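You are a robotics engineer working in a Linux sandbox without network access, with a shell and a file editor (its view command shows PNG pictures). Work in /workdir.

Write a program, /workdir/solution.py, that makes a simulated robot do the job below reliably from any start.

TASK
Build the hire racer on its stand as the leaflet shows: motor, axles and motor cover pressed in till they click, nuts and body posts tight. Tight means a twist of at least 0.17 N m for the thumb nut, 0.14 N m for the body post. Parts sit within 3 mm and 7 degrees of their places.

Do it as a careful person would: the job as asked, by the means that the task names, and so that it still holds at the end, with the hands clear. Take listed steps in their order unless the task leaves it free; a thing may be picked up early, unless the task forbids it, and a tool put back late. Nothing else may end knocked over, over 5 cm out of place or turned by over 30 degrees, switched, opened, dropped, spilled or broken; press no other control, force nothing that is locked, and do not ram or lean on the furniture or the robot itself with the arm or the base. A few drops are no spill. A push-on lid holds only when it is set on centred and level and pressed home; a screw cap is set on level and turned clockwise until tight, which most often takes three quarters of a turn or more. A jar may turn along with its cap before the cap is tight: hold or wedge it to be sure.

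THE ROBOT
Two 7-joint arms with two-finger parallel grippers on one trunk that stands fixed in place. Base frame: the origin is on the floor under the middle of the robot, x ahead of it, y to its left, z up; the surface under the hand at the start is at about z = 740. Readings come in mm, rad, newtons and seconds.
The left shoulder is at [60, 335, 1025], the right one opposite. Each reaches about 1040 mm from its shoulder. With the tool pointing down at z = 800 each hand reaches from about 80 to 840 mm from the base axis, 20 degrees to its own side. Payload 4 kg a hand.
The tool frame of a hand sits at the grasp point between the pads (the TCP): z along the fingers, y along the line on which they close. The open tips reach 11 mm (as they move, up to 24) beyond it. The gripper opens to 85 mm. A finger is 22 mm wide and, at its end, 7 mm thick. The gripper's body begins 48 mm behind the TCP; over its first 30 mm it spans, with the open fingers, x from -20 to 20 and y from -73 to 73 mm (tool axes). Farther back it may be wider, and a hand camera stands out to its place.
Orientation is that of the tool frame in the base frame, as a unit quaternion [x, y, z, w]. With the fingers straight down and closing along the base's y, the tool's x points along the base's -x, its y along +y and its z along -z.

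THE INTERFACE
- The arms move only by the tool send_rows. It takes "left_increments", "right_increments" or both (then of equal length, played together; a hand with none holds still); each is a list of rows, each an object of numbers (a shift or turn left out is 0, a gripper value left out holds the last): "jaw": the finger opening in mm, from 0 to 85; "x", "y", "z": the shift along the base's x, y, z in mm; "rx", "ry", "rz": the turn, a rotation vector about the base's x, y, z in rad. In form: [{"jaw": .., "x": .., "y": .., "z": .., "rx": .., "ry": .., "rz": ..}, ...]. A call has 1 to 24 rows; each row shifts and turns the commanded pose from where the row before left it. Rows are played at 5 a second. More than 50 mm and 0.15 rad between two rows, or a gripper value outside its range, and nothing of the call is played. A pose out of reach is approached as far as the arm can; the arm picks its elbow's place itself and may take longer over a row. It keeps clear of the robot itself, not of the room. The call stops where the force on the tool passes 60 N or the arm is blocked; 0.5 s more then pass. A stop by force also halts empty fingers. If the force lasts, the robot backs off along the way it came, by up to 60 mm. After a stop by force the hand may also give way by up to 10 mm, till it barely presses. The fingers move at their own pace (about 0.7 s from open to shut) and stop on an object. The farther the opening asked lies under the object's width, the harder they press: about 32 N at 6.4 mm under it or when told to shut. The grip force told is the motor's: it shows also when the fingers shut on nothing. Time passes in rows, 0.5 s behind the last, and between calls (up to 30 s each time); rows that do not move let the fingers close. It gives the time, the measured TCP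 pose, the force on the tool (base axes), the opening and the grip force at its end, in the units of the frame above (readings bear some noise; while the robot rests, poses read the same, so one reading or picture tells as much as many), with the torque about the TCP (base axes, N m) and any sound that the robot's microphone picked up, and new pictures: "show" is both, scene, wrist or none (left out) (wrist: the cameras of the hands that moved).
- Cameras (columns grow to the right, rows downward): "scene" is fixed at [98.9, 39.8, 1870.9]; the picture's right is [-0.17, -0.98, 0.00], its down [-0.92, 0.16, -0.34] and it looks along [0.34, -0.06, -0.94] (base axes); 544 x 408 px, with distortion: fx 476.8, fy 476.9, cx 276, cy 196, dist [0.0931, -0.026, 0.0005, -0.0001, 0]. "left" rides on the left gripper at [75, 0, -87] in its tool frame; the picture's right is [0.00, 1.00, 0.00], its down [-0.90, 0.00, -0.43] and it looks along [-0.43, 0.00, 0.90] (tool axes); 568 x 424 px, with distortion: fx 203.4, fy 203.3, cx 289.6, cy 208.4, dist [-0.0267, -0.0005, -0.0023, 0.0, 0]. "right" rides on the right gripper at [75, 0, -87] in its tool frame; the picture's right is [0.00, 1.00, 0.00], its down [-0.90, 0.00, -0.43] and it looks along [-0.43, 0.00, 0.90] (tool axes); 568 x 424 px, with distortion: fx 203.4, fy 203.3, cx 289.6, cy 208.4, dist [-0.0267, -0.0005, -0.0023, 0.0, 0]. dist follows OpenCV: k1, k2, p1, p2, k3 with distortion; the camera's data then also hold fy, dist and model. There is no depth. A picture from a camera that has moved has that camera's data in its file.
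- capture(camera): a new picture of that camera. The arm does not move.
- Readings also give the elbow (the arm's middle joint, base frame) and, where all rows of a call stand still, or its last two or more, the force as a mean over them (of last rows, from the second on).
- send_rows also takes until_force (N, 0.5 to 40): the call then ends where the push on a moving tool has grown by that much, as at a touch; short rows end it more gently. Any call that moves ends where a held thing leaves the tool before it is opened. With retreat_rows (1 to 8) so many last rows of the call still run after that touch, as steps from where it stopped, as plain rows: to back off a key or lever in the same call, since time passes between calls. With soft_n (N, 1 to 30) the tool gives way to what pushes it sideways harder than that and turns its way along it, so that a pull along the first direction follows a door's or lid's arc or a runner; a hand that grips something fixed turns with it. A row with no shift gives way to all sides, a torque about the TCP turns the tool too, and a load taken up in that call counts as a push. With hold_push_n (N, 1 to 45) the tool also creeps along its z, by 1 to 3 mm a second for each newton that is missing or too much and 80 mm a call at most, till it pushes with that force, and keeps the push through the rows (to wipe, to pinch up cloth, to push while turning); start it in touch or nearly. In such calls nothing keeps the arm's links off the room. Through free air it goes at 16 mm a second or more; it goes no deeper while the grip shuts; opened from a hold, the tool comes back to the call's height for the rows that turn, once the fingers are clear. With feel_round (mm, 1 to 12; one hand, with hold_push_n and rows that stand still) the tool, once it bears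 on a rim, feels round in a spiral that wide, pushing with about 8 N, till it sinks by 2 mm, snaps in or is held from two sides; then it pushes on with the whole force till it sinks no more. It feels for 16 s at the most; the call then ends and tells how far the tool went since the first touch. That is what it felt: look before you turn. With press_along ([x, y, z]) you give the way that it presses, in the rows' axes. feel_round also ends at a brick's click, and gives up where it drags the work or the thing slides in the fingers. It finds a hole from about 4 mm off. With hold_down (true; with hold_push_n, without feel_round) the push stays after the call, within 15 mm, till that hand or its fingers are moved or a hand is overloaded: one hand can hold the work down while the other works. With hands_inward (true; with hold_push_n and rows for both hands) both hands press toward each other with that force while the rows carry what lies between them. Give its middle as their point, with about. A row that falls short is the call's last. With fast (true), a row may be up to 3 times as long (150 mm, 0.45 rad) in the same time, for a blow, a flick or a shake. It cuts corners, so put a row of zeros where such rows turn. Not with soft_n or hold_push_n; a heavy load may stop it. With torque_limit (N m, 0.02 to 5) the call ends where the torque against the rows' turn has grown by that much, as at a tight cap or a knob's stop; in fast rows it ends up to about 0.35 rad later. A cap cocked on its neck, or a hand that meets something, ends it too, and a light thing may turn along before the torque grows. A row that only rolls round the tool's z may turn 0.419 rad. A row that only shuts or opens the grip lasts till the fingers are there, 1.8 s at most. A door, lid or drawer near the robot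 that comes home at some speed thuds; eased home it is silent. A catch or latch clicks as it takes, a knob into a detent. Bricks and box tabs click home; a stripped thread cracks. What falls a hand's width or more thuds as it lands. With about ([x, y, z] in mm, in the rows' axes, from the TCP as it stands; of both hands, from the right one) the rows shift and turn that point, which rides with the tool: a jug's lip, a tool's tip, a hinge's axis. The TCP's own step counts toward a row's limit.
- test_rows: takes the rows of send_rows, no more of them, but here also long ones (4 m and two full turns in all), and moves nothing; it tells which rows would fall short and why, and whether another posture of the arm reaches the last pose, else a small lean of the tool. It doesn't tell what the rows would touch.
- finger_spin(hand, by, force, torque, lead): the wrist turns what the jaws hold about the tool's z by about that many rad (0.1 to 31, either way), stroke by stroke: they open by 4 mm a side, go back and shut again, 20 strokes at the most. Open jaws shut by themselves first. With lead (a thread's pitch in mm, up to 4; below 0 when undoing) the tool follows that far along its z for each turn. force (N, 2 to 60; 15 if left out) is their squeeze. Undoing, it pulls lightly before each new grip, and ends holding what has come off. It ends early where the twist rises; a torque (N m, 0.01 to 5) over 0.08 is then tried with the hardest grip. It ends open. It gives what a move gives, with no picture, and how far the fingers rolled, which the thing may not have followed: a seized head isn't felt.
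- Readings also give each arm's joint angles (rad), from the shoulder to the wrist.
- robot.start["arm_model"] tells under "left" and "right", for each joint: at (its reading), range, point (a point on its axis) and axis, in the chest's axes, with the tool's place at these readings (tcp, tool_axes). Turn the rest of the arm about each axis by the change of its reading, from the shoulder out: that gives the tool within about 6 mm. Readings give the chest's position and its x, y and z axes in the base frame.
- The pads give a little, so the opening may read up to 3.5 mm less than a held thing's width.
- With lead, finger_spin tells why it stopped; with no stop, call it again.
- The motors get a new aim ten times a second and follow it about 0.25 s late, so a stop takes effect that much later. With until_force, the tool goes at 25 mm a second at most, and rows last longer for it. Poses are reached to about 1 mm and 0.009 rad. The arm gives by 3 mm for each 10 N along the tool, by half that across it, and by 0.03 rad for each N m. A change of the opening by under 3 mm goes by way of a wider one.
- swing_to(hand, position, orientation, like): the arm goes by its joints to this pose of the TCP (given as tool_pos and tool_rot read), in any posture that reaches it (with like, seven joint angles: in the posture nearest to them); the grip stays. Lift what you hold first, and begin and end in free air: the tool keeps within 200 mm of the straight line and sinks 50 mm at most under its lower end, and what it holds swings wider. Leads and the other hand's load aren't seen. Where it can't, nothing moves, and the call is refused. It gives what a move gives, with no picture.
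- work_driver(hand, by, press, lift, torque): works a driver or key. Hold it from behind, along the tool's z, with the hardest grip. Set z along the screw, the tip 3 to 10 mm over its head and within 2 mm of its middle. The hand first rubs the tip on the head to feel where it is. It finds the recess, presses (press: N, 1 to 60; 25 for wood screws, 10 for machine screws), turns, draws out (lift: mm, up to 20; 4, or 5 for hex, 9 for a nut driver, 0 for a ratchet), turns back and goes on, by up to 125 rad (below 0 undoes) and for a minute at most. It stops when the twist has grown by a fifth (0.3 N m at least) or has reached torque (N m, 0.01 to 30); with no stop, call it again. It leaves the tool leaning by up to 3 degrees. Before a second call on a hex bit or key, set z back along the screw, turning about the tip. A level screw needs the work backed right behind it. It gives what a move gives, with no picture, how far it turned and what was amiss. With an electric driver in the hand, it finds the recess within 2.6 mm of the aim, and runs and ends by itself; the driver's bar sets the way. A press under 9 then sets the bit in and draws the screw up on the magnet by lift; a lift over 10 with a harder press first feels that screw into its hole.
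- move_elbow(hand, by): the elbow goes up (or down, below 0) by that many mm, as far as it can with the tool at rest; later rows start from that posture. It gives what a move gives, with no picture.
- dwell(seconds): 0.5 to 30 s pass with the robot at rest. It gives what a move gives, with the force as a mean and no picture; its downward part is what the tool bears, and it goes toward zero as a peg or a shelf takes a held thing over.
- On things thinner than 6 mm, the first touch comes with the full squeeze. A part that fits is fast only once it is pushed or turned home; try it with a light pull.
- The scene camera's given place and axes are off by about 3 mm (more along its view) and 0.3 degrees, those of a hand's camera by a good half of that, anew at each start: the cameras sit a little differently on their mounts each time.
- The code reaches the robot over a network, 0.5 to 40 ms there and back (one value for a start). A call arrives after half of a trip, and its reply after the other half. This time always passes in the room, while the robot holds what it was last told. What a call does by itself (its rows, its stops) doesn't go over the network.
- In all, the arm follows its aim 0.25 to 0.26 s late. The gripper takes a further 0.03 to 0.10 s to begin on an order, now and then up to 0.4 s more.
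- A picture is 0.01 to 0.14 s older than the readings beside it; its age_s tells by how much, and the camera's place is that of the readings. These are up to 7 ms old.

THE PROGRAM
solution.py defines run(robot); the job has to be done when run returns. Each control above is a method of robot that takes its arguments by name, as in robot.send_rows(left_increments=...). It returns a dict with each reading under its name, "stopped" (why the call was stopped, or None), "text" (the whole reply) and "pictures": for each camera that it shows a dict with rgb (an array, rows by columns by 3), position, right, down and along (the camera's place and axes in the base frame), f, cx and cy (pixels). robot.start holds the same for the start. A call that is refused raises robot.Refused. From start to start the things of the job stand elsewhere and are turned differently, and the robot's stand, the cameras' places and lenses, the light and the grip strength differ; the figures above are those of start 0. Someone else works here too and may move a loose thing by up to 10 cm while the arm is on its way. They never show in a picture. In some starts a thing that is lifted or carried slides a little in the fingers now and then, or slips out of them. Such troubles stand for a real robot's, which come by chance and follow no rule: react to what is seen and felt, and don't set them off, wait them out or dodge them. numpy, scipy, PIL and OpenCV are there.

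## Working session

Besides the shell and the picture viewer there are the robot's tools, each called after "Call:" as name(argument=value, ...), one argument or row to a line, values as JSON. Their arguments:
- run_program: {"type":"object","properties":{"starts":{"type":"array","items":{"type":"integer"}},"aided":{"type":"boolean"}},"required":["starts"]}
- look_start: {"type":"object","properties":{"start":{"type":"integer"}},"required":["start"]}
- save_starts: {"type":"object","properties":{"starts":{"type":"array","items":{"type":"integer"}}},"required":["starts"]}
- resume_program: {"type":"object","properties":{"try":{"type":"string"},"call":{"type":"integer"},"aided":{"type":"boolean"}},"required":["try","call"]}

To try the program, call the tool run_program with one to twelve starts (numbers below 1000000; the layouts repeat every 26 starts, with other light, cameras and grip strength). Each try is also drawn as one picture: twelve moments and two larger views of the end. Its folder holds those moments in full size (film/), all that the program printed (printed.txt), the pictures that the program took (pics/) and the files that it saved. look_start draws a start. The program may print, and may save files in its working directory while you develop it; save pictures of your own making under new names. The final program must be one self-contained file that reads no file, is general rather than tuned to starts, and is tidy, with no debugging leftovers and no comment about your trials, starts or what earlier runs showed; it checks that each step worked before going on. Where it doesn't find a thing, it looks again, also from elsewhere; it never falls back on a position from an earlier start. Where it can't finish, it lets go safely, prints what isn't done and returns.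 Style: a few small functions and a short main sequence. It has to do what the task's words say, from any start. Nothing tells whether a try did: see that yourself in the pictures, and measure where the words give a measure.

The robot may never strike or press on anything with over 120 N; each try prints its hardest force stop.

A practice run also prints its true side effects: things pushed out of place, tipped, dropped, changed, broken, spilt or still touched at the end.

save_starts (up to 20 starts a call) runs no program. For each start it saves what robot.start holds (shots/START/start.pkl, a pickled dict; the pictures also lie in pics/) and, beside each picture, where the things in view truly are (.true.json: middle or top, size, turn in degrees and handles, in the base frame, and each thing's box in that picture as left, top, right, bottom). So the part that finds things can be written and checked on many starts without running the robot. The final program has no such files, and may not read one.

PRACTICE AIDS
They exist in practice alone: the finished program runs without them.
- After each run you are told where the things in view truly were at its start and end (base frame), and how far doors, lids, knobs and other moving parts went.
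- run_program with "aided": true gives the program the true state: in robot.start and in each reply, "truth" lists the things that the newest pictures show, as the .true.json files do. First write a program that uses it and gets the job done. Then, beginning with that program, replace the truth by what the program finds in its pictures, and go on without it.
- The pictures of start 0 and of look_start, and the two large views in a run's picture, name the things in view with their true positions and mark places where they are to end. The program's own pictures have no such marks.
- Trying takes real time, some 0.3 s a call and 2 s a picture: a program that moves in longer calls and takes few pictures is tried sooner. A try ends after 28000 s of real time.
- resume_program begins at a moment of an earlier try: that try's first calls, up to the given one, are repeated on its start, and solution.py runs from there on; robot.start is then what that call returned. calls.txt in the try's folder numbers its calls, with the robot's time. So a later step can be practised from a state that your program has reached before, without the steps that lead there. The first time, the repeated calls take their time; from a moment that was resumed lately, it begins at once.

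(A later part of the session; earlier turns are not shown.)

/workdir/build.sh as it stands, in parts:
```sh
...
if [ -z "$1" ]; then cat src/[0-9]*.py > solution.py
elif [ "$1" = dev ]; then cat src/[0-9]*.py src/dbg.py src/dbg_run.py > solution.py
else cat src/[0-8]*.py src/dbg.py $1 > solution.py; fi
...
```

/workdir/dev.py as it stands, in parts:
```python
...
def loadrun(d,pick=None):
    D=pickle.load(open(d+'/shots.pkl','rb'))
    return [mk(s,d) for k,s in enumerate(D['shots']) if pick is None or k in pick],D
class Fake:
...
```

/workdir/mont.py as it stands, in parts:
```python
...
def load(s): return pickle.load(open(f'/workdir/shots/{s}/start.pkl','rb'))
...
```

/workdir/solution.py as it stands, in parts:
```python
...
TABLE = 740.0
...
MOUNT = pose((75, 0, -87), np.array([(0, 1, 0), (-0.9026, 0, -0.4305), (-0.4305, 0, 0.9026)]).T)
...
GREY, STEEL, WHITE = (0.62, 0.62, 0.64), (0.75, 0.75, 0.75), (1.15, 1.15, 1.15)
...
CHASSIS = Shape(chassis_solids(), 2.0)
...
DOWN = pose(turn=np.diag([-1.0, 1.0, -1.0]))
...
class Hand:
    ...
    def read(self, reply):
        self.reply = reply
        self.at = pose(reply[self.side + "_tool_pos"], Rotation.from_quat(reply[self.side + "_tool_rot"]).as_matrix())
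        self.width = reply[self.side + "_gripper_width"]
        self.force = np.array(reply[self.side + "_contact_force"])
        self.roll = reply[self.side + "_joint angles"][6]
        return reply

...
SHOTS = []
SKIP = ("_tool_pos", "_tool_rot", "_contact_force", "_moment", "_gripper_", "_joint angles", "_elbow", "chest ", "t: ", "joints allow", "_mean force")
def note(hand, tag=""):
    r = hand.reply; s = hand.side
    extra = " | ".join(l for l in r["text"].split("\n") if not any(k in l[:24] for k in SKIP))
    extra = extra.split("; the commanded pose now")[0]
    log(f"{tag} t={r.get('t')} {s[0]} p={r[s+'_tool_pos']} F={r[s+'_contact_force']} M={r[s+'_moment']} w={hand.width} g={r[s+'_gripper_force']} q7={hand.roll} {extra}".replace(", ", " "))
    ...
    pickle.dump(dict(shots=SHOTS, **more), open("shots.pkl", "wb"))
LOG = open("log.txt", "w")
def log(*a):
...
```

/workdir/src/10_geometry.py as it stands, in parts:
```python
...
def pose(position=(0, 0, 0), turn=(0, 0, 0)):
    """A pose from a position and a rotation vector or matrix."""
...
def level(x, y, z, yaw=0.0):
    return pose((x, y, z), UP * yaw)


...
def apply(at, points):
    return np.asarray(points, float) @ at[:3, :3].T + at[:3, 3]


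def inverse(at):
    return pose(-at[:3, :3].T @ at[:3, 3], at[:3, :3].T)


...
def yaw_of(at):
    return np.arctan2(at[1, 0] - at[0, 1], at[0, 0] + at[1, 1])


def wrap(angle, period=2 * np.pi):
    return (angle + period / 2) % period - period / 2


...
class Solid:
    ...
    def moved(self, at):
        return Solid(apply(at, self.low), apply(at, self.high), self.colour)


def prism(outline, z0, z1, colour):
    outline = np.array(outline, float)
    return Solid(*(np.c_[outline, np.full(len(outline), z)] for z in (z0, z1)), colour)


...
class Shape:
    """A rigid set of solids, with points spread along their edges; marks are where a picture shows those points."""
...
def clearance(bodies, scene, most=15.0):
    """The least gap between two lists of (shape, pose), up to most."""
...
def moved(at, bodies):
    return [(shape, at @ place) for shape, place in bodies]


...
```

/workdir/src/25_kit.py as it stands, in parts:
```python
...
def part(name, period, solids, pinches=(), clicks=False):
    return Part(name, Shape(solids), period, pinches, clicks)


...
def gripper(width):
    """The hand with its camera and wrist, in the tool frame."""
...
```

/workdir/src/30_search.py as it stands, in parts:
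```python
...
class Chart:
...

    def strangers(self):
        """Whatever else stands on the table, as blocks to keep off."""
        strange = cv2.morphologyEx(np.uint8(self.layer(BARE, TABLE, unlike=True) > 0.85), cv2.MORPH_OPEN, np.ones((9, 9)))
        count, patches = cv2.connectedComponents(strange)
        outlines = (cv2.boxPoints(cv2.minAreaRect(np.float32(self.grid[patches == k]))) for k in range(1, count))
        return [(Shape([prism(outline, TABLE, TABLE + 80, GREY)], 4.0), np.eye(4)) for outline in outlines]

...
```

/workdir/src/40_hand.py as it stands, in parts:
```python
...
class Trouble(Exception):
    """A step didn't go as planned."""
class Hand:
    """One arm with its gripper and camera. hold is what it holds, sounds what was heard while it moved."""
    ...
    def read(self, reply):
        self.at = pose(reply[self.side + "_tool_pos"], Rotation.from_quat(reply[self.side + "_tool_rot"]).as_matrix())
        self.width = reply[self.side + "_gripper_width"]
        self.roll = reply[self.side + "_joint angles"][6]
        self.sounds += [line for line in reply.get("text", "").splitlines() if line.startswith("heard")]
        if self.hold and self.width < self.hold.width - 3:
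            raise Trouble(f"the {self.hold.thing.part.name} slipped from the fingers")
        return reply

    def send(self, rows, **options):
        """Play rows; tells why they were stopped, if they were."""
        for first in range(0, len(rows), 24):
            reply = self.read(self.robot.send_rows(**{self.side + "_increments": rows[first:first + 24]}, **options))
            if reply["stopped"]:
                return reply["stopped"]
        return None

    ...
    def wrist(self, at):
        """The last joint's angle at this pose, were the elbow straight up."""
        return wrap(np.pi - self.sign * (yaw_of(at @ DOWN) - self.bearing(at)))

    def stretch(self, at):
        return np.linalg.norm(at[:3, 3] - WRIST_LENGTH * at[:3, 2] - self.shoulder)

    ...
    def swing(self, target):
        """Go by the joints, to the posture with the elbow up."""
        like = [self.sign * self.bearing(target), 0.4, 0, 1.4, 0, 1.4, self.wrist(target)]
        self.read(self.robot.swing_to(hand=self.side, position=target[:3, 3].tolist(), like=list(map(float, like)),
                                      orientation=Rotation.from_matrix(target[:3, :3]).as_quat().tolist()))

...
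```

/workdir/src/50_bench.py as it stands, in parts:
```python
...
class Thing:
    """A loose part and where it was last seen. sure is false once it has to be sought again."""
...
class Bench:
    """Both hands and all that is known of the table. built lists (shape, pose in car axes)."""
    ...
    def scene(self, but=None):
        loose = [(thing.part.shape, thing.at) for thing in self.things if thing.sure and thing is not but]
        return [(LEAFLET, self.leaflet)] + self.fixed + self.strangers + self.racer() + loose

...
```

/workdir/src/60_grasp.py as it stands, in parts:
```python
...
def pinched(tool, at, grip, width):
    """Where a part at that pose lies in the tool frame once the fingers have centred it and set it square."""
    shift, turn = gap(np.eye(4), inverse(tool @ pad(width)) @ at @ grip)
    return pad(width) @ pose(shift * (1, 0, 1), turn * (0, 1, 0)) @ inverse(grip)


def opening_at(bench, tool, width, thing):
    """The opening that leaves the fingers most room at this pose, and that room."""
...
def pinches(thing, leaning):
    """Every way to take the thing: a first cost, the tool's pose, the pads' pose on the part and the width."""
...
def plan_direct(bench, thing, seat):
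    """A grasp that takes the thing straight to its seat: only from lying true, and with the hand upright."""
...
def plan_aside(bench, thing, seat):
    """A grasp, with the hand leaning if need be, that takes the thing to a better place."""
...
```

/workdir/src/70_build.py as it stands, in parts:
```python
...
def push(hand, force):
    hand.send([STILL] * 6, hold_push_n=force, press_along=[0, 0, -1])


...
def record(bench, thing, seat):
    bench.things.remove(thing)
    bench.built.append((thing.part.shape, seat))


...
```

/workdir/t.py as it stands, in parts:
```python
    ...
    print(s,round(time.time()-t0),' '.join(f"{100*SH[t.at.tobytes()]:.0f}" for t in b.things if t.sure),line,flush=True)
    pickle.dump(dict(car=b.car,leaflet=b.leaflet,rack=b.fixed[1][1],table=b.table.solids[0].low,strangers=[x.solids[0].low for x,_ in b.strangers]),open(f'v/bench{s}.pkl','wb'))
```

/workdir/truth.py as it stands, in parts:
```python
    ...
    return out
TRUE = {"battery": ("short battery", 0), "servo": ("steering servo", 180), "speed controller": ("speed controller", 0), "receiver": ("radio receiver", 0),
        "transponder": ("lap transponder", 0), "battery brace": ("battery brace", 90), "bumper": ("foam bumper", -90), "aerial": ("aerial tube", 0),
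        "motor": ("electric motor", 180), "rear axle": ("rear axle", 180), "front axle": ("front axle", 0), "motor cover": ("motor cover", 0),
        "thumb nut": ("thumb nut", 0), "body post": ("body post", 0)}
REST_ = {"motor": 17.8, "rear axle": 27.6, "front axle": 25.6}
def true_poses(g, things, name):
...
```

```bash
cd /workdir && cat > src/dbg.py <<'E'


# ---- development only
import pickle, time, traceback, os, builtins
LOG = open("log.txt", "w")
def log(*a): builtins.print(*a, file=LOG, flush=True)
def fmt(a): return "[" + " ".join(f"{v:.1f}" for v in np.r_[a[:3, 3], np.degrees(Rotation.from_matrix(a[:3, :3]).as_rotvec())]) + "]"
def tfmt(a): return "[" + " ".join(f"{v:.1f}" for v in np.r_[a[:3, 3], np.degrees(yaw_of(a @ DOWN)), np.degrees(np.arccos(min(1, -a[2, 2])))]) + "]"
NAMES = {id(p.shape): p.name for p in KIT + (RACK, JIG)}; NAMES[id(CHASSIS)] = "chassis"
SHOTS, G = [], dict(call=0, t=0, truth=[], quiet=0, bench=None, tag="")
SKIP = ("_tool_pos", "_tool_rot", "_contact_force", "_moment", "_gripper_", "_joint angles", "_elbow", "chest ", "t: ", "joints allow", "_mean force", "truth")

class Spy:
    def __init__(self, robot):
        self.robot, self.start, self.Refused = robot, robot.start, robot.Refused
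    def __getattr__(self, name):
        def call(**k):
            G["call"] += 1
            r = getattr(self.robot, name)(**k)
            G["t"] = r.get("t", G["t"])
            if r.get("truth"): G["truth"] = r["truth"]
            if name != "capture":
                s = k.get("hand") or ("left" if "left_increments" in k else "right")
                rows = k.get(s + "_increments", [])
                opts = {a: b for a, b in k.items() if "increments" not in a and a not in ("hand", "like", "orientation", "press_along")}
                extra = " | ".join(l for l in r["text"].split("\n") if not any(x in l[:24] for x in SKIP)).split("; the commanded pose now")[0]
                at = pose(r[s + "_tool_pos"], Rotation.from_quat(r[s + "_tool_rot"]).as_matrix())
                total = [round(sum(row.get(a, 0) for row in rows), 1 if len(a) == 1 else 2) for a in ("x", "y", "z", "rz")]
                jaw = [row["jaw"] for row in rows if "jaw" in row]
                log(f"    . {G['call']} t={G['t']:.0f} {s[0]} {name if not rows else str(len(rows)) + 'r'} {total} {jaw or ''} {opts or ''} -> {tfmt(at)} F={r[s+'_contact_force']} M={r[s+'_moment']} w={r[s+'_gripper_width']} g={r[s+'_gripper_force']} q7={r[s+'_joint angles'][6]:.2f} {extra[:300]}".replace(", ", " "))
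            return r
        return call

_look = Hand.look
def _look2(self):
    v = _look(self)
    SHOTS.append(dict(call=G["call"], at=v.at.copy(), tool=v.tool, lens=v.lens, dist=v.dist, width=self.width, side=self.side, t=G["t"], tag=G["tag"], truth=G["truth"],
                      held=self.hold and (self.hold.thing.part.name, self.hold.at.copy()), car=G["bench"] and G["bench"].car))
    log(f"    look {len(SHOTS) - 1} call {G['call']}")
    return v
Hand.look = _look2

TRUE = {"battery": ("short battery", 0), "servo": ("steering servo", 180), "speed controller": ("speed controller", 0), "receiver": ("radio receiver", 0),
        "transponder": ("lap transponder", 0), "battery brace": ("battery brace", 90), "bumper": ("foam bumper", -90), "aerial": ("aerial tube", 0),
        "motor": ("electric motor", 180), "rear axle": ("rear axle", 180), "front axle": ("front axle", 0), "motor cover": ("motor cover", 0),
        "thumb nut": ("thumb nut", 0), "body post": ("body post", 0)}
def err(part, at):
    T = G["truth"]; T = T.get("things", []) if isinstance(T, dict) else T
    T = [t for t in T if t["name"] == TRUE[part.name][0]]
    if not T: return "truth:none"
    c = apply(at, part.shape.middle)
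    t = min(T, key=lambda t: np.linalg.norm(c - t["centre"]))
    yaw = np.degrees(wrap(yaw_of(at) - np.radians(t["yaw"] + TRUE[part.name][1]), part.period)) if part.period > 1 else 0
    return f"err={np.round(c - t['centre'], 1).tolist()} yaw {yaw:.1f} truetilt {t['tilt']}".replace(", ", " ")

def hook(name, after=None, quiet=False, before=None):
    f = globals()[name]
    def g(*a, **k):
        state = before(*a, **k) if before else None
        G["quiet"] += quiet; t0 = time.process_time()
        try: r = f(*a, **k)
        finally: G["quiet"] -= quiet
        if after:
            text = after(r, state, *a, **k)
            if text: log(f"  {name} ({time.process_time() - t0:.1f}s): {text}")
        return r
    globals()[name] = g

class Saver(pickle.Pickler):
    def persistent_id(self, o):
        if isinstance(o, Spy): return ("robot",)
        if isinstance(o, Part): return ("part", o.name)
        if isinstance(o, Shape):
            if id(o) in NAMES: return ("shape", NAMES[id(o)])
            if o is STAND: return ("shape", "stand")
class Loader(pickle.Unpickler):
    def persistent_load(self, i):
        parts = {p.name: p for p in KIT + (RACK, JIG)}
        return G.get("robot") if i[0] == "robot" else parts[i[1]] if i[0] == "part" else {"stand": STAND, "chassis": CHASSIS}.get(i[1]) or parts[i[1]].shape
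    def find_class(self, module, name):
        return globals()[name] if name in ("Bench", "Hand", "Thing", "Hold", "Shape", "Solid") else super().find_class(module, name)
def plain(bench):
    return dict(car=bench.car, leaflet=bench.leaflet, table=bench.table.solids[0].low, strangers=[x.solids[0].low for x, _ in bench.strangers],
                fixed=[at for _, at in bench.fixed], built=[(NAMES[id(s)], at) for s, at in bench.built], hand=bench.hands.index(bench.hand),
                things=[(t.part.name, t.at, t.sure) for t in bench.things], mounts=[h.mount for h in bench.hands], ats=[h.at for h in bench.hands], call=G["call"])
def restore(bench, d):
    parts = {p.name: p for p in KIT}
    bench.car, bench.leaflet = d["car"], d["leaflet"]
    bench.table = Shape([prism(d["table"][:, :2], TABLE - 1, TABLE, BARE)], 100)
    bench.strangers = [(Shape([prism(o[:, :2], TABLE, TABLE + 80, GREY)], 4.0), np.eye(4)) for o in d["strangers"]]
    bench.fixed = list(zip((STAND, RACK.shape), d["fixed"])); bench.built = [(parts[n].shape, at) for n, at in d["built"]]
    bench.hand = bench.hands[d["hand"]]; bench.things = []
    for n, at, sure in d["things"]:
        t = Thing(parts[n]); t.at, t.sure = at, sure; bench.things.append(t)
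    for h, m in zip(bench.hands, d["mounts"]): h.mount = m
E
python3 - <<'E'
s=open('/workdir/src/dbg.py').read()
s=s[:s.index('class Saver')]+s[s.index('def plain(bench)'):]
open('/workdir/src/dbg.py','w').write(s)
E
cat > src/dbg_run.py <<'E'

RESUME = None
STATES = {}
def dump(): pickle.dump(dict(shots=SHOTS, states=STATES), open("shots.pkl", "wb"))
def gfmt(g): return g and f"{g.hand.side} tool {tfmt(g.tool)} wrist {g.hand.wrist(g.tool):.1f} w {g.width} open {g.opening} end {fmt(g.end)}"
hook("fit", lambda r, s, views, shape, at, *a, **k: not G["quiet"] and f"{NAMES.get(id(shape), 'seen')} share {r[1]:.2f} moved {fmt(inverse(at) @ r[0])}")
hook("take_stock", lambda r, s, b, w: f"car {fmt(b.car)} leaflet {fmt(b.leaflet)} rack {fmt(b.fixed[1][1])} strangers {[x.middle[:2].round().tolist() for x, _ in b.strangers]}\n    "
     + "\n    ".join(f"{t.part.name} {t.sure and fmt(t.at)}" for t in b.things), True)
hook("calibrate", lambda r, s, b, h: f"{h.side} mount {fmt(inverse(MOUNT) @ h.mount)} car {fmt(b.car)}")
hook("seek", lambda r, s, b, t: f"{t.part.name} {fmt(t.at)} {err(t.part, t.at)}", True)
hook("confirm", lambda r, s, b, g: f"{r} {g.thing.part.name} {fmt(g.thing.at)} {err(g.thing.part, g.thing.at)}")
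hook("pick_up", lambda r, s, b, g: f"width {g.hand.width} marks {np.isfinite(g.hand.hold.seen.marks[:, 0]).sum()}", before=lambda b, g: log("  GRASP", gfmt(g)))
hook("follow_slide", lambda r, s, hold, view, o: f"moved {fmt(inverse(s) @ hold.at)} {err(hold.thing.part, view.tool @ hold.at)}", before=lambda hold, *a: hold.at)
hook("follow_car", lambda r, s, b, *a: fmt(b.car))
hook("check_seated", lambda r, s, b, h, part, tool, seat, *a: f"{r and np.round(np.r_[r[0], np.degrees(r[1])], 1).tolist()} seat {err(part, b.car @ seat)}")
hook("height_over", lambda r, s, *a: f"{r:.1f}")
hook("plan_aside", lambda r, s, *a: gfmt(r))
hook("recover", before=lambda b, p: log("  RECOVER", b.hand.hold and b.hand.hold.thing.part.name))
_init = Trouble.__init__
def _trouble(self, text):
    _init(self, text); log(f"TROUBLE t={G['t']:.0f} call {G['call']}: {text}")
Trouble.__init__ = _trouble
def _step(bench, action, part, place, *more):
    k = len(STATES) + (RESUME[1] if RESUME else 0)
    STATES[k] = plain(bench); G["tag"] = f"{k} {part.name}"; dump()
    log(f"STEP {k} {action.__name__} {part.name} t={G['t']:.0f} call {G['call']} cpu {time.process_time():.0f}")
hook("persist", before=_step)
_ready = get_ready
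def get_ready(bench):
    G["bench"] = bench
    if not RESUME: return _ready(bench)
    d = pickle.load(open(f"/workdir/runs/{RESUME[0]}/shots.pkl", "rb"))["states"][RESUME[1]]
    restore(bench, d); G["call"] = d["call"]
_run = run
def run(robot):
    global STEPS
    if RESUME: STEPS = STEPS[RESUME[1]:]
    try: _run(Spy(robot))
    except Exception:
        log("CRASH " + traceback.format_exc()); print(traceback.format_exc()[-600:])
    log(f"END t={G['t']:.0f} call {G['call']} cpu {time.process_time():.0f}"); dump()
E
cat > t3.py <<'E'
# offline planner test with true poses
import dev
from dev import *
from truth import *
exec(open('src/dbg.py').read().replace('LOG = open("log.txt", "w")','LOG=sys.stdout'))
def tilt_pose(part,at,t):
    return at
for s in map(int,sys.argv[1:]):
    T=things(s); b=Bench(Fake(s)); d=pickle.load(open(f'v/bench{s}.pkl','rb'))
    things_=[]; seen={}
    for p in KIT:
        k=seen.get(p.name,0); seen[p.name]=k+1
        things_.append((p.name,true_poses(globals(),T,p.name)[k],True))
    restore(b,dict(car=d['car'],leaflet=d['leaflet'],table=d['table'],strangers=d['strangers'],fixed=[d['car'],d['rack']],built=[],hand=0,things=things_,mounts=[MOUNT]*2))
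    for h in b.hands: h.at=h.home; h.roll=0
    out=[]
    for action,part,place,*more in STEPS:
        if action is tighten: continue
        t0=time.time()
        ts=[t for t in b.things if t.part is part]; t=min(ts,key=lambda t: not plan_direct(b,t,place))
        txt=''
        for _ in range(3):
            g=plan_direct(b,t,place)
            if g: break
            try: g=plan_aside(b,t,place)
            except Trouble as e: txt+=' NOWAY'; g=None; break
            txt+=f" aside({g.hand.side[0]} lean {np.degrees(np.arccos(-g.tool[2,2])):.0f} from {t.at[:2,3].round()} to {g.end[:2,3].round()})"; t.at=g.end; b.hand=g.hand
        if g:
            b.hand=g.hand; held=pinched(g.tool,t.at,g.grip,g.width)
            o,r=opening_at(b,g.end@inverse(held),g.width,t)
            if txt or r<1.5 or g.opening<g.width+15 or time.time()-t0>3: out.append(f"{part.name}{txt} {g.hand.side[0]} w{g.width} open+{g.opening-g.width:.0f} endroom {r:.1f} {time.time()-t0:.0f}s")
        else: out.append(part.name+txt)
        record(b,t,pose(place))
    print(s,'; '.join(out),flush=True)
E
export OMP_NUM_THREADS=1; (timeout 500 python3 t3.py 0 1 2 3 4 5 > v/o1.txt 2>&1 & timeout 500 python3 t3.py 6 7 8 9 10 11 > v/o2.txt 2>&1; wait); cat v/o1.txt v/o2.txt
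```

```text
0 motor r w35.5 open+16 endroom 1.3 0s; rear axle r w12 open+16 endroom -0.3 0s; motor cover aside(r lean 12 from [ 776. -408.] to [ 500. -300.]) r w16 open+16 endroom 4.5 0s; battery brace l w12 open+7 endroom 6.3 0s; front axle r w16 open+16 endroom 0.4 0s; bumper NOWAY
1 motor l w35.5 open+16 endroom 1.3 0s; rear axle r w12 open+16 endroom -0.3 0s; transponder l w16 open+11 endroom 2.1 0s; thumb nut aside(r lean 12 from [ 675. -114.] to [ 575. -175.]) r w24 open+16 endroom 6.0 2s; thumb nut aside(r lean 22 from [ 839. -180.] to [ 575. -175.]) r w24 open+16 endroom 6.0 1s; bumper NOWAY; body post aside(r lean 12 from [ 755. -158.] to [450.  25.]) l w19.4 open+16 endroom 5.0 1s; body post aside(r lean 0 from [ 656. -382.] to [ 550. -175.]) l w19.4 open+16 endroom 2.9 1s
2 motor l w35.5 open+16 endroom 1.3 0s; rear axle r w12 open+16 endroom -0.3 0s; bumper NOWAY
3 motor l w35.5 open+16 endroom 1.3 0s; rear axle r w12 open+16 endroom -0.3 0s; receiver aside(l lean 32 from [845. 290.] to [650. 275.]) l w34 open+16 endroom 3.4 0s; bumper NOWAY; body post aside(r lean 0 from [ 671. -158.] to [450.  25.]) l w19.4 open+16 endroom 5.6 2s; body post aside(r lean 0 from [ 623. -163.] to [450.  25.]) l w19.4 open+16 endroom 5.6 1s
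4 motor l w35.5 open+16 endroom 1.3 0s; rear axle r w12 open+16 endroom -0.3 0s; motor cover r w16 open+11 endroom 4.5 0s; front axle l w16 open+11 endroom 2.5 0s; bumper NOWAY; body post aside(r lean 0 from [ 631. -442.] to [ 550. -175.]) l w19.4 open+16 endroom 5.0 1s; body post aside(r lean 0 from [ 645. -162.] to [450.  25.]) l w19.4 open+16 endroom 4.7 1s
5 motor r w35.5 open+16 endroom 1.3 0s; rear axle r w12 open+16 endroom -0.3 0s; receiver aside(l lean 12 from [759. 186.] to [675.  75.]) l w34 open+16 endroom 3.4 0s; thumb nut aside(r lean 12 from [ 782. -490.] to [ 600. -300.]) r w24 open+16 endroom 5.7 1s; front axle NOWAY; bumper NOWAY
6 motor r w35.5 open+16 endroom 1.3 0s; rear axle r w12 open+16 endroom -0.3 0s; receiver aside(l lean 32 from [785. 189.] to [650. 275.]) l w34 open+16 endroom 3.4 0s; bumper NOWAY; body post aside(r lean 0 from [ 539. -277.] to [450. -75.]) l w19.4 open+16 endroom 5.6 1s
7 battery aside(l lean 15 from [811. 187.] to [675. 300.]) l w47 open+16 endroom 3.0 1s; motor r w35.5 open+16 endroom 1.3 0s; rear axle r w12 open+16 endroom -0.3 0s; motor cover NOWAY; transponder aside(l lean 12 from [723.  15.] to [675.  25.]) l w16 open+16 endroom 2.1 0s; thumb nut aside(r lean 12 from [732. -84.] to [ 675. -275.]) r w24 open+16 endroom 6.0 1s; bumper NOWAY
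8 motor r w35.5 open+16 endroom 1.3 0s; rear axle r w12 open+16 endroom -0.3 0s; motor cover aside(r lean 12 from [697.  -9.] to [ 525. -250.]) r w16 open+16 endroom 4.5 1s; battery brace l w12 open+11 endroom 6.3 0s; bumper NOWAY; body post aside(r lean 0 from [ 607. -320.] to [450. -75.]) l w19.4 open+16 endroom 4.5 2s
9 battery r w47 open+16 endroom 1.2 0s; motor r w35.5 open+16 endroom 1.3 0s; rear axle r w12 open+16 endroom -0.3 0s; motor cover aside(r lean 12 from [ 787. -529.] to [ 550. -375.]) r w16 open+16 endroom 4.5 0s; bumper NOWAY
10 motor r w35.5 open+16 endroom 1.3 0s; rear axle r w12 open+16 endroom -0.3 0s; battery brace l w12 open+11 endroom 6.3 0s; bumper NOWAY
11 motor r w35.5 open+16 endroom 1.3 0s; rear axle r w12 open+16 endroom -0.3 0s; motor cover r w16 open+11 endroom 4.5 0s; bumper NOWAY; body post aside(r lean 0 from [ 694. -390.] to [675. -50.]) r w19.4 open+16 endroom 5.6 2s
```

```bash
cd /workdir && cat > pl.py <<'E'
import dev
from dev import *
from truth import *
exec(open('src/dbg.py').read().replace('LOG = open("log.txt", "w")','LOG=sys.stdout'))
def mkbench(s,upto=0):
    T=things(s); b=Bench(Fake(s)); d=pickle.load(open(f'v/bench{s}.pkl','rb'))
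    things_=[]; seen={}
    for p in KIT:
        k=seen.get(p.name,0); seen[p.name]=k+1
        things_.append((p.name,true_poses(globals(),T,p.name)[k],True))
    restore(b,dict(car=d['car'],leaflet=d['leaflet'],table=d['table'],strangers=d['strangers'],fixed=[d['car'],d['rack']],built=[],hand=0,things=things_,mounts=[MOUNT]*2))
    for h in b.hands: h.at=h.home; h.roll=0
    for action,part,place,*more in STEPS[:upto]:
        if action is not tighten: record(b,next(t for t in b.things if t.part is part),pose(place))
    return b
def who(b,bodies,but=None,most=4):
    out=[]
    for sh,at in b.scene(but):
        c=clearance(bodies,[(sh,at)],most)
        if c<most: out.append((NAMES.get(id(sh),'stand' if sh is STAND else 'leaflet' if sh is LEAFLET else 'stranger'),round(c,1)))
    return out
E
cat > t2.py <<'E'
from pl import *
for s,k in ((0,15),(0,2),(0,1),(5,14),(7,3),(1,16),(1,18)):
    b=mkbench(s,k); _,part,place,*_=STEPS[k]; t=next(t for t in b.things if t.part is part)
    print(s,part.name,fmt(t.at),'car',fmt(b.car),'leaflet',fmt(b.leaflet))
    for closing,w,pt in part.pinches[:2]:
      for flip in (0,HALF):
        tool=b.car@pose(place)@level(*pt,closing+flip)@DOWN@inverse(pad(w))
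        print('   ',pt,flip>0,[(round(h.stretch(tool)),round(h.wrist(tool),1)) for h in b.hands],[who(b,moved(tool,[(gripper(round(w+m)),np.eye(4))]),t) for m in (0,7)])
E
OMP_NUM_THREADS=1 python3 t2.py
```

```text
0 bumper [762.5 286.0 740.0 0.0 0.0 22.0] car [519.6 -50.9 740.0 0.0 0.0 89.9] leaflet [698.2 -102.0 740.0 0.0 0.0 -1.0]
    (2.75, 0, 13) False [(524, np.float64(-0.5)), (639, np.float64(-0.8))] [[('front axle', np.float64(-0.3))], [('front axle', np.float64(-2.4))]]
    (2.75, 0, 13) True [(524, np.float64(2.7)), (639, np.float64(2.4))] [[('front axle', np.float64(-0.3))], [('front axle', np.float64(-2.4))]]
    (2.75, 15, 13) False [(511, np.float64(-0.5)), (628, np.float64(-0.8))] [[('chassis', np.float64(3.2)), ('front axle', np.float64(-0.3))], [('chassis', np.float64(1.2)), ('front axle', np.float64(-2.4))]]
    (2.75, 15, 13) True [(511, np.float64(2.7)), (628, np.float64(2.4))] [[('chassis', np.float64(3.2)), ('front axle', np.float64(-0.3))], [('chassis', np.float64(1.2)), ('front axle', np.float64(-2.4))]]
0 rear axle [442.0 -436.0 767.6 0.0 0.0 110.0] car [519.6 -50.9 740.0 0.0 0.0 89.9] leaflet [698.2 -102.0 740.0 0.0 0.0 -1.0]
    (0, 0, -2) False [(710, np.float64(-0.9)), (489, np.float64(-0.3))] [[('chassis', np.float64(3.0)), ('motor', np.float64(2.7))], [('chassis', np.float64(3.0)), ('motor', np.float64(-0.3))]]
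    (0, 0, -2) True [(710, np.float64(2.3)), (489, np.float64(2.8))] [[('chassis', np.float64(3.0)), ('motor', np.float64(2.7))], [('chassis', np.float64(3.0)), ('motor', np.float64(-0.3))]]
0 motor [432.4 -312.5 757.8 0.0 0.0 112.0] car [519.6 -50.9 740.0 0.0 0.0 89.9] leaflet [698.2 -102.0 740.0 0.0 0.0 -1.0]
    (0, -3, -3) False [(684, np.float64(-0.8)), (503, np.float64(-0.4))] [[('chassis', np.float64(-0.0))], [('chassis', np.float64(-0.0)), ('battery', np.float64(3.3))]]
    (0, -3, -3) True [(684, np.float64(2.3)), (503, np.float64(2.8))] [[('chassis', np.float64(-0.0))], [('chassis', np.float64(-0.0)), ('battery', np.float64(3.3))]]
    (0, -12, -3) False [(690, np.float64(-0.8)), (511, np.float64(-0.4))] [[('chassis', np.float64(-3.3))], [('chassis', np.float64(-0.7)), ('battery', np.float64(3.3))]]
    (0, -12, -3) True [(690, np.float64(2.3)), (511, np.float64(2.8))] [[('chassis', np.float64(-3.3))], [('chassis', np.float64(-0.7)), ('battery', np.float64(3.3))]]
5 front axle [450.0 -200.0 765.6 0.0 0.0 2.0] car [567.8 -49.2 740.0 0.0 0.0 89.5] leaflet [788.3 -48.4 740.0 0.0 0.0 -9.0]
    (0, 0, 0) False [(587, np.float64(-0.5)), (650, np.float64(-0.7))] [[('servo', np.float64(2.7))], [('servo', np.float64(0.4))]]
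    (0, 0, 0) True [(587, np.float64(2.7)), (650, np.float64(2.5))] [[('servo', np.float64(2.7))], [('servo', np.float64(0.4))]]
    (0, 15, 0) False [(574, np.float64(-0.5)), (639, np.float64(-0.7))] [[('chassis', np.float64(2.5))], [('servo', np.float64(2.5))]]
    (0, 15, 0) True [(574, np.float64(2.6)), (639, np.float64(2.5))] [[('chassis', np.float64(2.5))], [('servo', np.float64(2.5))]]
7 motor cover [494.0 -217.0 740.0 0.0 0.0 0.0] car [568.8 -50.0 740.0 0.0 0.0 90.2] leaflet [791.9 -101.6 740.0 0.0 0.0 5.0]
    (0, 0, 9.5) False [(733, np.float64(0.8)), (548, np.float64(-1.9))] [[], []]
    (0, 0, 9.5) True [(733, np.float64(-2.4)), (548, np.float64(1.3))] [[], []]
    (0, 0, 9.5) False [(733, np.float64(-0.8)), (548, np.float64(-0.3))] [[], []]
    (0, 0, 9.5) True [(733, np.float64(2.3)), (548, np.float64(2.8))] [[], []]
1 body post [755.0 -158.0 740.0 0.0 0.0 -22.0] car [567.0 49.6 740.0 0.0 0.0 89.5] leaflet [731.1 101.6 740.0 0.0 0.0 5.0]
    (0, 0, 9.5) False [(509, np.float64(1.3)), (724, np.float64(-2.4))] [[], []]
    (0, 0, 9.5) True [(509, np.float64(-1.8)), (724, np.float64(0.7))] [[], []]
    (0, 0, 14) False [(510, np.float64(1.3)), (725, np.float64(-2.4))] [[], []]
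    (0, 0, 14) True [(510, np.float64(-1.8)), (725, np.float64(0.7))] [[], []]
1 body post [656.0 -382.0 740.0 -0.0 -0.0 -171.0] car [567.0 49.6 740.0 0.0 0.0 89.5] leaflet [731.1 101.6 740.0 0.0 0.0 5.0]
    (0, 0, 9.5) False [(566, np.float64(1.3)), (764, np.float64(-2.4))] [[], []]
    (0, 0, 9.5) True [(566, np.float64(-1.8)), (764, np.float64(0.8))] [[], []]
    (0, 0, 14) False [(567, np.float64(1.3)), (765, np.float64(-2.4))] [[], []]
    (0, 0, 14) True [(567, np.float64(-1.8)), (765, np.float64(0.8))] [[], []]
```

```bash
cd /workdir && cat exp1.py | head -70; grep -n -i "bumper" runs/014_start0/log.txt | cut -c1-260 | head -20
```

```text
def start_thread(R, name, at, car, seat):
    held, goal, grip = pick(R, name, at, car, seat=seat)
    goal = level(*goal[:3, 3], yaw_of(R.upright(goal[:3, 3], 3.0) @ held))
    held = carry(R, name, held, goal, grip, car); goal = CAR @ inverse(car) @ goal
    insert(R, name, held, goal, 3)
    R.turn(2, .14, hold_push_n=4); where(R, held, goal, "start"); joints(R)
    R.turn(4.28, .3, hold_push_n=4, torque_limit=.1); where(R, held, goal, "start2"); joints(R); truth(R)
    return held, goal
def strokes(R, name, n, back=6.28):
    w = P[name][2]
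    for k in range(n):
        R.send([{"jaw": w + 9}]); R.turn(-back); R.send([{"jaw": w - 2}]); g = R.reply["right_gripper_force"]; a = R.roll + wrap(R.wrist(R.at) - R.roll)
        R.turn(6.28, sink=.8, torque_limit=.08); back = a - (R.roll + wrap(R.wrist(R.at) - R.roll)); note(R, f"stroke {g} {back:.2f}"); truth(R)
        if R.reply["stopped"]: break
def tighten(R, t):
    R.read(R.robot.finger_spin(hand="right", by=4, force=15, torque=t, lead=.8)); note(R, "spin"); truth(R); joints(R)
def run(robot):
    L, R, car = resumed(robot)
    try:
        for h in (L, R):
            joints(h); h.swing(h.upright((400, 450 * h.sign, 980))); joints(h)
        name = "thumb nut"
        held1, goal1 = start_thread(R, name, level(363, -264, 740), car, (-50, 59.5, 62))
        strokes(R, name, 3); z1 = R.at[2, 3]; R.send([{"jaw": 36}]); R.send([{"z": 40}]); R.look()
        start_thread(R, name, level(641, -60, 740), car, (-50, -59.5, 62))
        strokes(R, name, 8); tighten(R, .22); R.send([{"z": 40}]); R.look()
        t = R.upright((*goal1[:2, 3], z1), 3.0); travel(R, t); R.settle(t, .8)
        strokes(R, name, 4, .01); tighten(R, .22); R.send([{"z": 40}]); R.look()
        for name, hand, at in (("front axle", R, level(396, -85, 765.6, np.radians(-5))), ("bumper", L, level(765, 287, 740, np.radians(22)) @ pose((-2.75, 0, 0)))):
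            if hand is L: park(R)
            held, goal, grip = pick(hand, name, at, car)
            if hand is L: hand.go(shifted(lifted(hand.at, 850), (-200, 0, 0)))
            held = carry(hand, name, held, goal, grip, car); goal = CAR @ inverse(car) @ goal
            insert(hand, name, held, goal, 4); truth(hand)
            if (inverse(goal) @ hand.at @ held)[2, 3] > 2.5:
                hand.send([{"z": 0}] * 3, hold_push_n=12, feel_round=3); where(hand, held, goal, "feel")
            hand.send([{"z": 0}] * 8, hold_push_n=12); where(hand, held, goal, "push"); truth(hand)
            release(hand, name, car, goal)
        park(L)
        name = "body post"
        for at, seat in ((level(419, -532, 740), (148, 30, 53)), (level(645, -191, 740), (148, -30, 53))):
            start_thread(R, name, at, car, seat)
            strokes(R, name, 9); tighten(R, .19); R.send([{"z": 35}] * 2); R.look()
        name = "aerial"
        held, goal, grip = pick(R, name, level(617, -264, 748), car)
        held = carry(R, name, held, goal, grip, car); goal = CAR @ inverse(car) @ goal
        insert(R, name, held, goal, 3); truth(R)
        R.send([{"z": 0}] * 8, hold_push_n=5); where(R, held, goal, "push"); truth(R)
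        release(R, name, car, goal); park(R)
    finally:
        dump()
76:bumper seen [0.49, -0.38, 0.0, 0.0, 0.0, 0.18] 0.6194331983805668
89:bumper placed [-0.46, -0.14, -0.36, -1.47, 0.57, 0.14] 0.88
```

```bash
cd /workdir && sed -n 76,92p runs/014_start0/log.txt | cut -c1-230; grep -n "^P *=" -A16 explib.py | cut -c1-200; cat > t2.py <<'E'
from pl import *
V,D=loadrun('runs/014_start0')
print([(k,v.tag,round(v.width)) for k,v in enumerate(V)])
E
OMP_NUM_THREADS=1 python3 t2.py; ls runs/014_start0/film
```

```text
bumper seen [0.49, -0.38, 0.0, 0.0, 0.0, 0.18] 0.6194331983805668
shut t=674.7 l p=[766.4 286.2 770.6] F=[0.2 0.5 0.3] M=[-0.01 0.03 0.0] w=42.0 g=31.7 q7=1.091 
  tight [-0.22, 1.2, -0.17, 0.02, -0.08, 0.17] 0.72 free [-0.34, 0.83, -0.34, -0.91, 0.53, 0.2] 0.75
  by table fit [-0.45, 0.95, -0.16, 0.06, -0.1, -0.25]
car [0.0, 0.27, 0.0, 0.0, 0.0, -0.41] 0.5813953488372093
over [-0.66, -0.11, 33.09, -0.21, -0.08, 0.13]
touch t=692.8 l p=[522.2 100.0 803.7] F=[-0.4 0.3 -0.7] M=[0.03 -0.02 -0.01] w=42.0 g=31.6 q7=-0.344 stopped in row 19 (left hand): the force on the tool changed by as much as was asked
   at [-0.96, -0.07, 0.1, 0.25, -0.08, 0.12]
   T umper [521.0, 100.0, 783.0] y180.0 t0  axle [521.0, 58.0, 792.0] y89.0 t0
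push t=695.0 l p=[522.4 100.0 803.6] F=[-2.7 2.0 13.2] M=[-0.01 0.18 -0.02] w=42.0 g=31.9 q7=-0.34 
   at [-1.08, -0.33, 0.01, 0.13, 0.15, 0.12]
   T umper [521.0, 100.0, 783.0] y180.0 t0  axle [521.0, 58.0, 792.0] y89.0 t0
open t=696.8 l p=[522.4 102.6 803.0] F=[0.9 3.2 -0.4] M=[0.04 -0.01 -0.01] w=48.3 g=0.0 q7=-0.34 
bumper placed [-0.46, -0.14, -0.36, -1.47, 0.57, 0.14] 0.88
   q [-0.019, 0.201, 0.387, 1.873, -0.084, 1.082, 0.11] [145.6, 338.2, 1437.6] -0.0
body post seen [-0.41, 0.04, 0.0, 0.0, 0.0, 0.0] 0.7964601769911505
shut t=713.5 r p=[418.5 -531.7 768.7] F=[-0.1 0.6 1.7] M=[0.03 -0.04 0.01] w=19.7 g=31.3 q7=0.62 
15:P = {"battery": ((-50, 0, 33), (90, -90), 47, 10, 7.3), "motor": ((-110, 0, 52), (90, -90), 35.5, -9, 14), "rear axle": ((-147, 0, 54), (90, -90), 12, -6, 24),
16-     "motor cover": ((-127, 0, 71.5), (0, 180), 14, 4, 6.2), "receiver": ((16, -31, 33), (90, -90), 34, 8.5, 7.3), "speed controller": ((16, 29, 33), (90, -90), 36, 9, 7.3),
17-     "transponder": ((62, 43, 33), (0, 180), 16, 8.5, 7.3), "servo": ((72, 0, 33), (90, -90), 20, 12, 7.3), "battery brace": ((-50, 0, 58), (90, -90), 11, 4, 16),
18-     "thumb nut": ((-50, 59.5, 62), (0, 90, 180, -90), 23.4, 3.5, 13), "front axle": ((108, 0, 51), (90, -90), 16, -5, 15), "bumper": ((148, 0, 33), (90, -90), 41.5, 8, 29.5),
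19-     "body post": ((148, 30, 53), (0, 90, 180, -90), 19.4, 4, 9.5), "aerial": ((60, -43, 35), (0, 90, 180, -90), 4.6, 75, 15.5)}
20-def fmt(a): return np.round(np.r_[a[:3, 3], np.degrees(Rotation.from_matrix(a[:3, :3]).as_rotvec())], 2).tolist()
21-def margin(hand, at): return np.pi - abs(hand.wrist(at))
22-def lifted(at, z): return shifted(at, (0, 0, z - at[2, 3]))
23-def travel(hand, target, z=900, jaw=None):
24-    if hand.at[2, 3] < z - 5: hand.go(lifted(hand.at, z), rest=0)
25-    hand.go(lifted(target, z), jaw=jaw, rest=0); hand.go(target)
26-def park(hand): travel(hand, hand.upright((400, 450 * hand.sign, 980)), 980); joints(hand)
27-def joints(h): log('   q', h.reply[h.side + '_joint angles'], h.reply[h.side + '_elbow'], round(h.wrist(h.at), 2))
28-def calibrate(hand, car):
29-    views = []
30-    for x, y, yaw, z in ((-90, 35, 0.3, 125), (110, 0, 1.57, 115), (0, -35, 3.14, 125), (-110, 0, 4.6, 125)):
31-        yaw *= hand.sign
[(0, 'thumb nut', 85), (1, 'thumb nut', 24), (2, 'thumb nut', 24), (3, 'thumb nut', 37), (4, 'thumb nut', 85), (5, 'thumb nut', 24), (6, 'thumb nut', 24), (7, 'thumb nut', 35), (8, 'thumb nut', 35), (9, 'front axle', 85), (10, 'front axle', 17), (11, 'front axle', 16), (12, 'front axle', 85), (13, 'bumper', 85), (14, 'bumper', 42), (15, 'bumper', 42), (16, 'bumper', 85), (17, 'body post', 85), (18, 'body post', 20), (19, 'body post', 20), (20, 'body post', 30), (21, 'body post', 85), (22, 'body post', 19), (23, 'body post', 19), (24, 'body post', 29), (25, 'aerial', 85), (26, 'aerial', 6), (27, 'aerial', 6), (28, 'aerial', 85)]
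00_367s.png
01_411s.png
02_437s.png
03_490s.png
04_548s.png
05_579s.png
06_642s.png
07_678s.png
08_757s.png
09_848s.png
10_894s.png
11_955s.png
```

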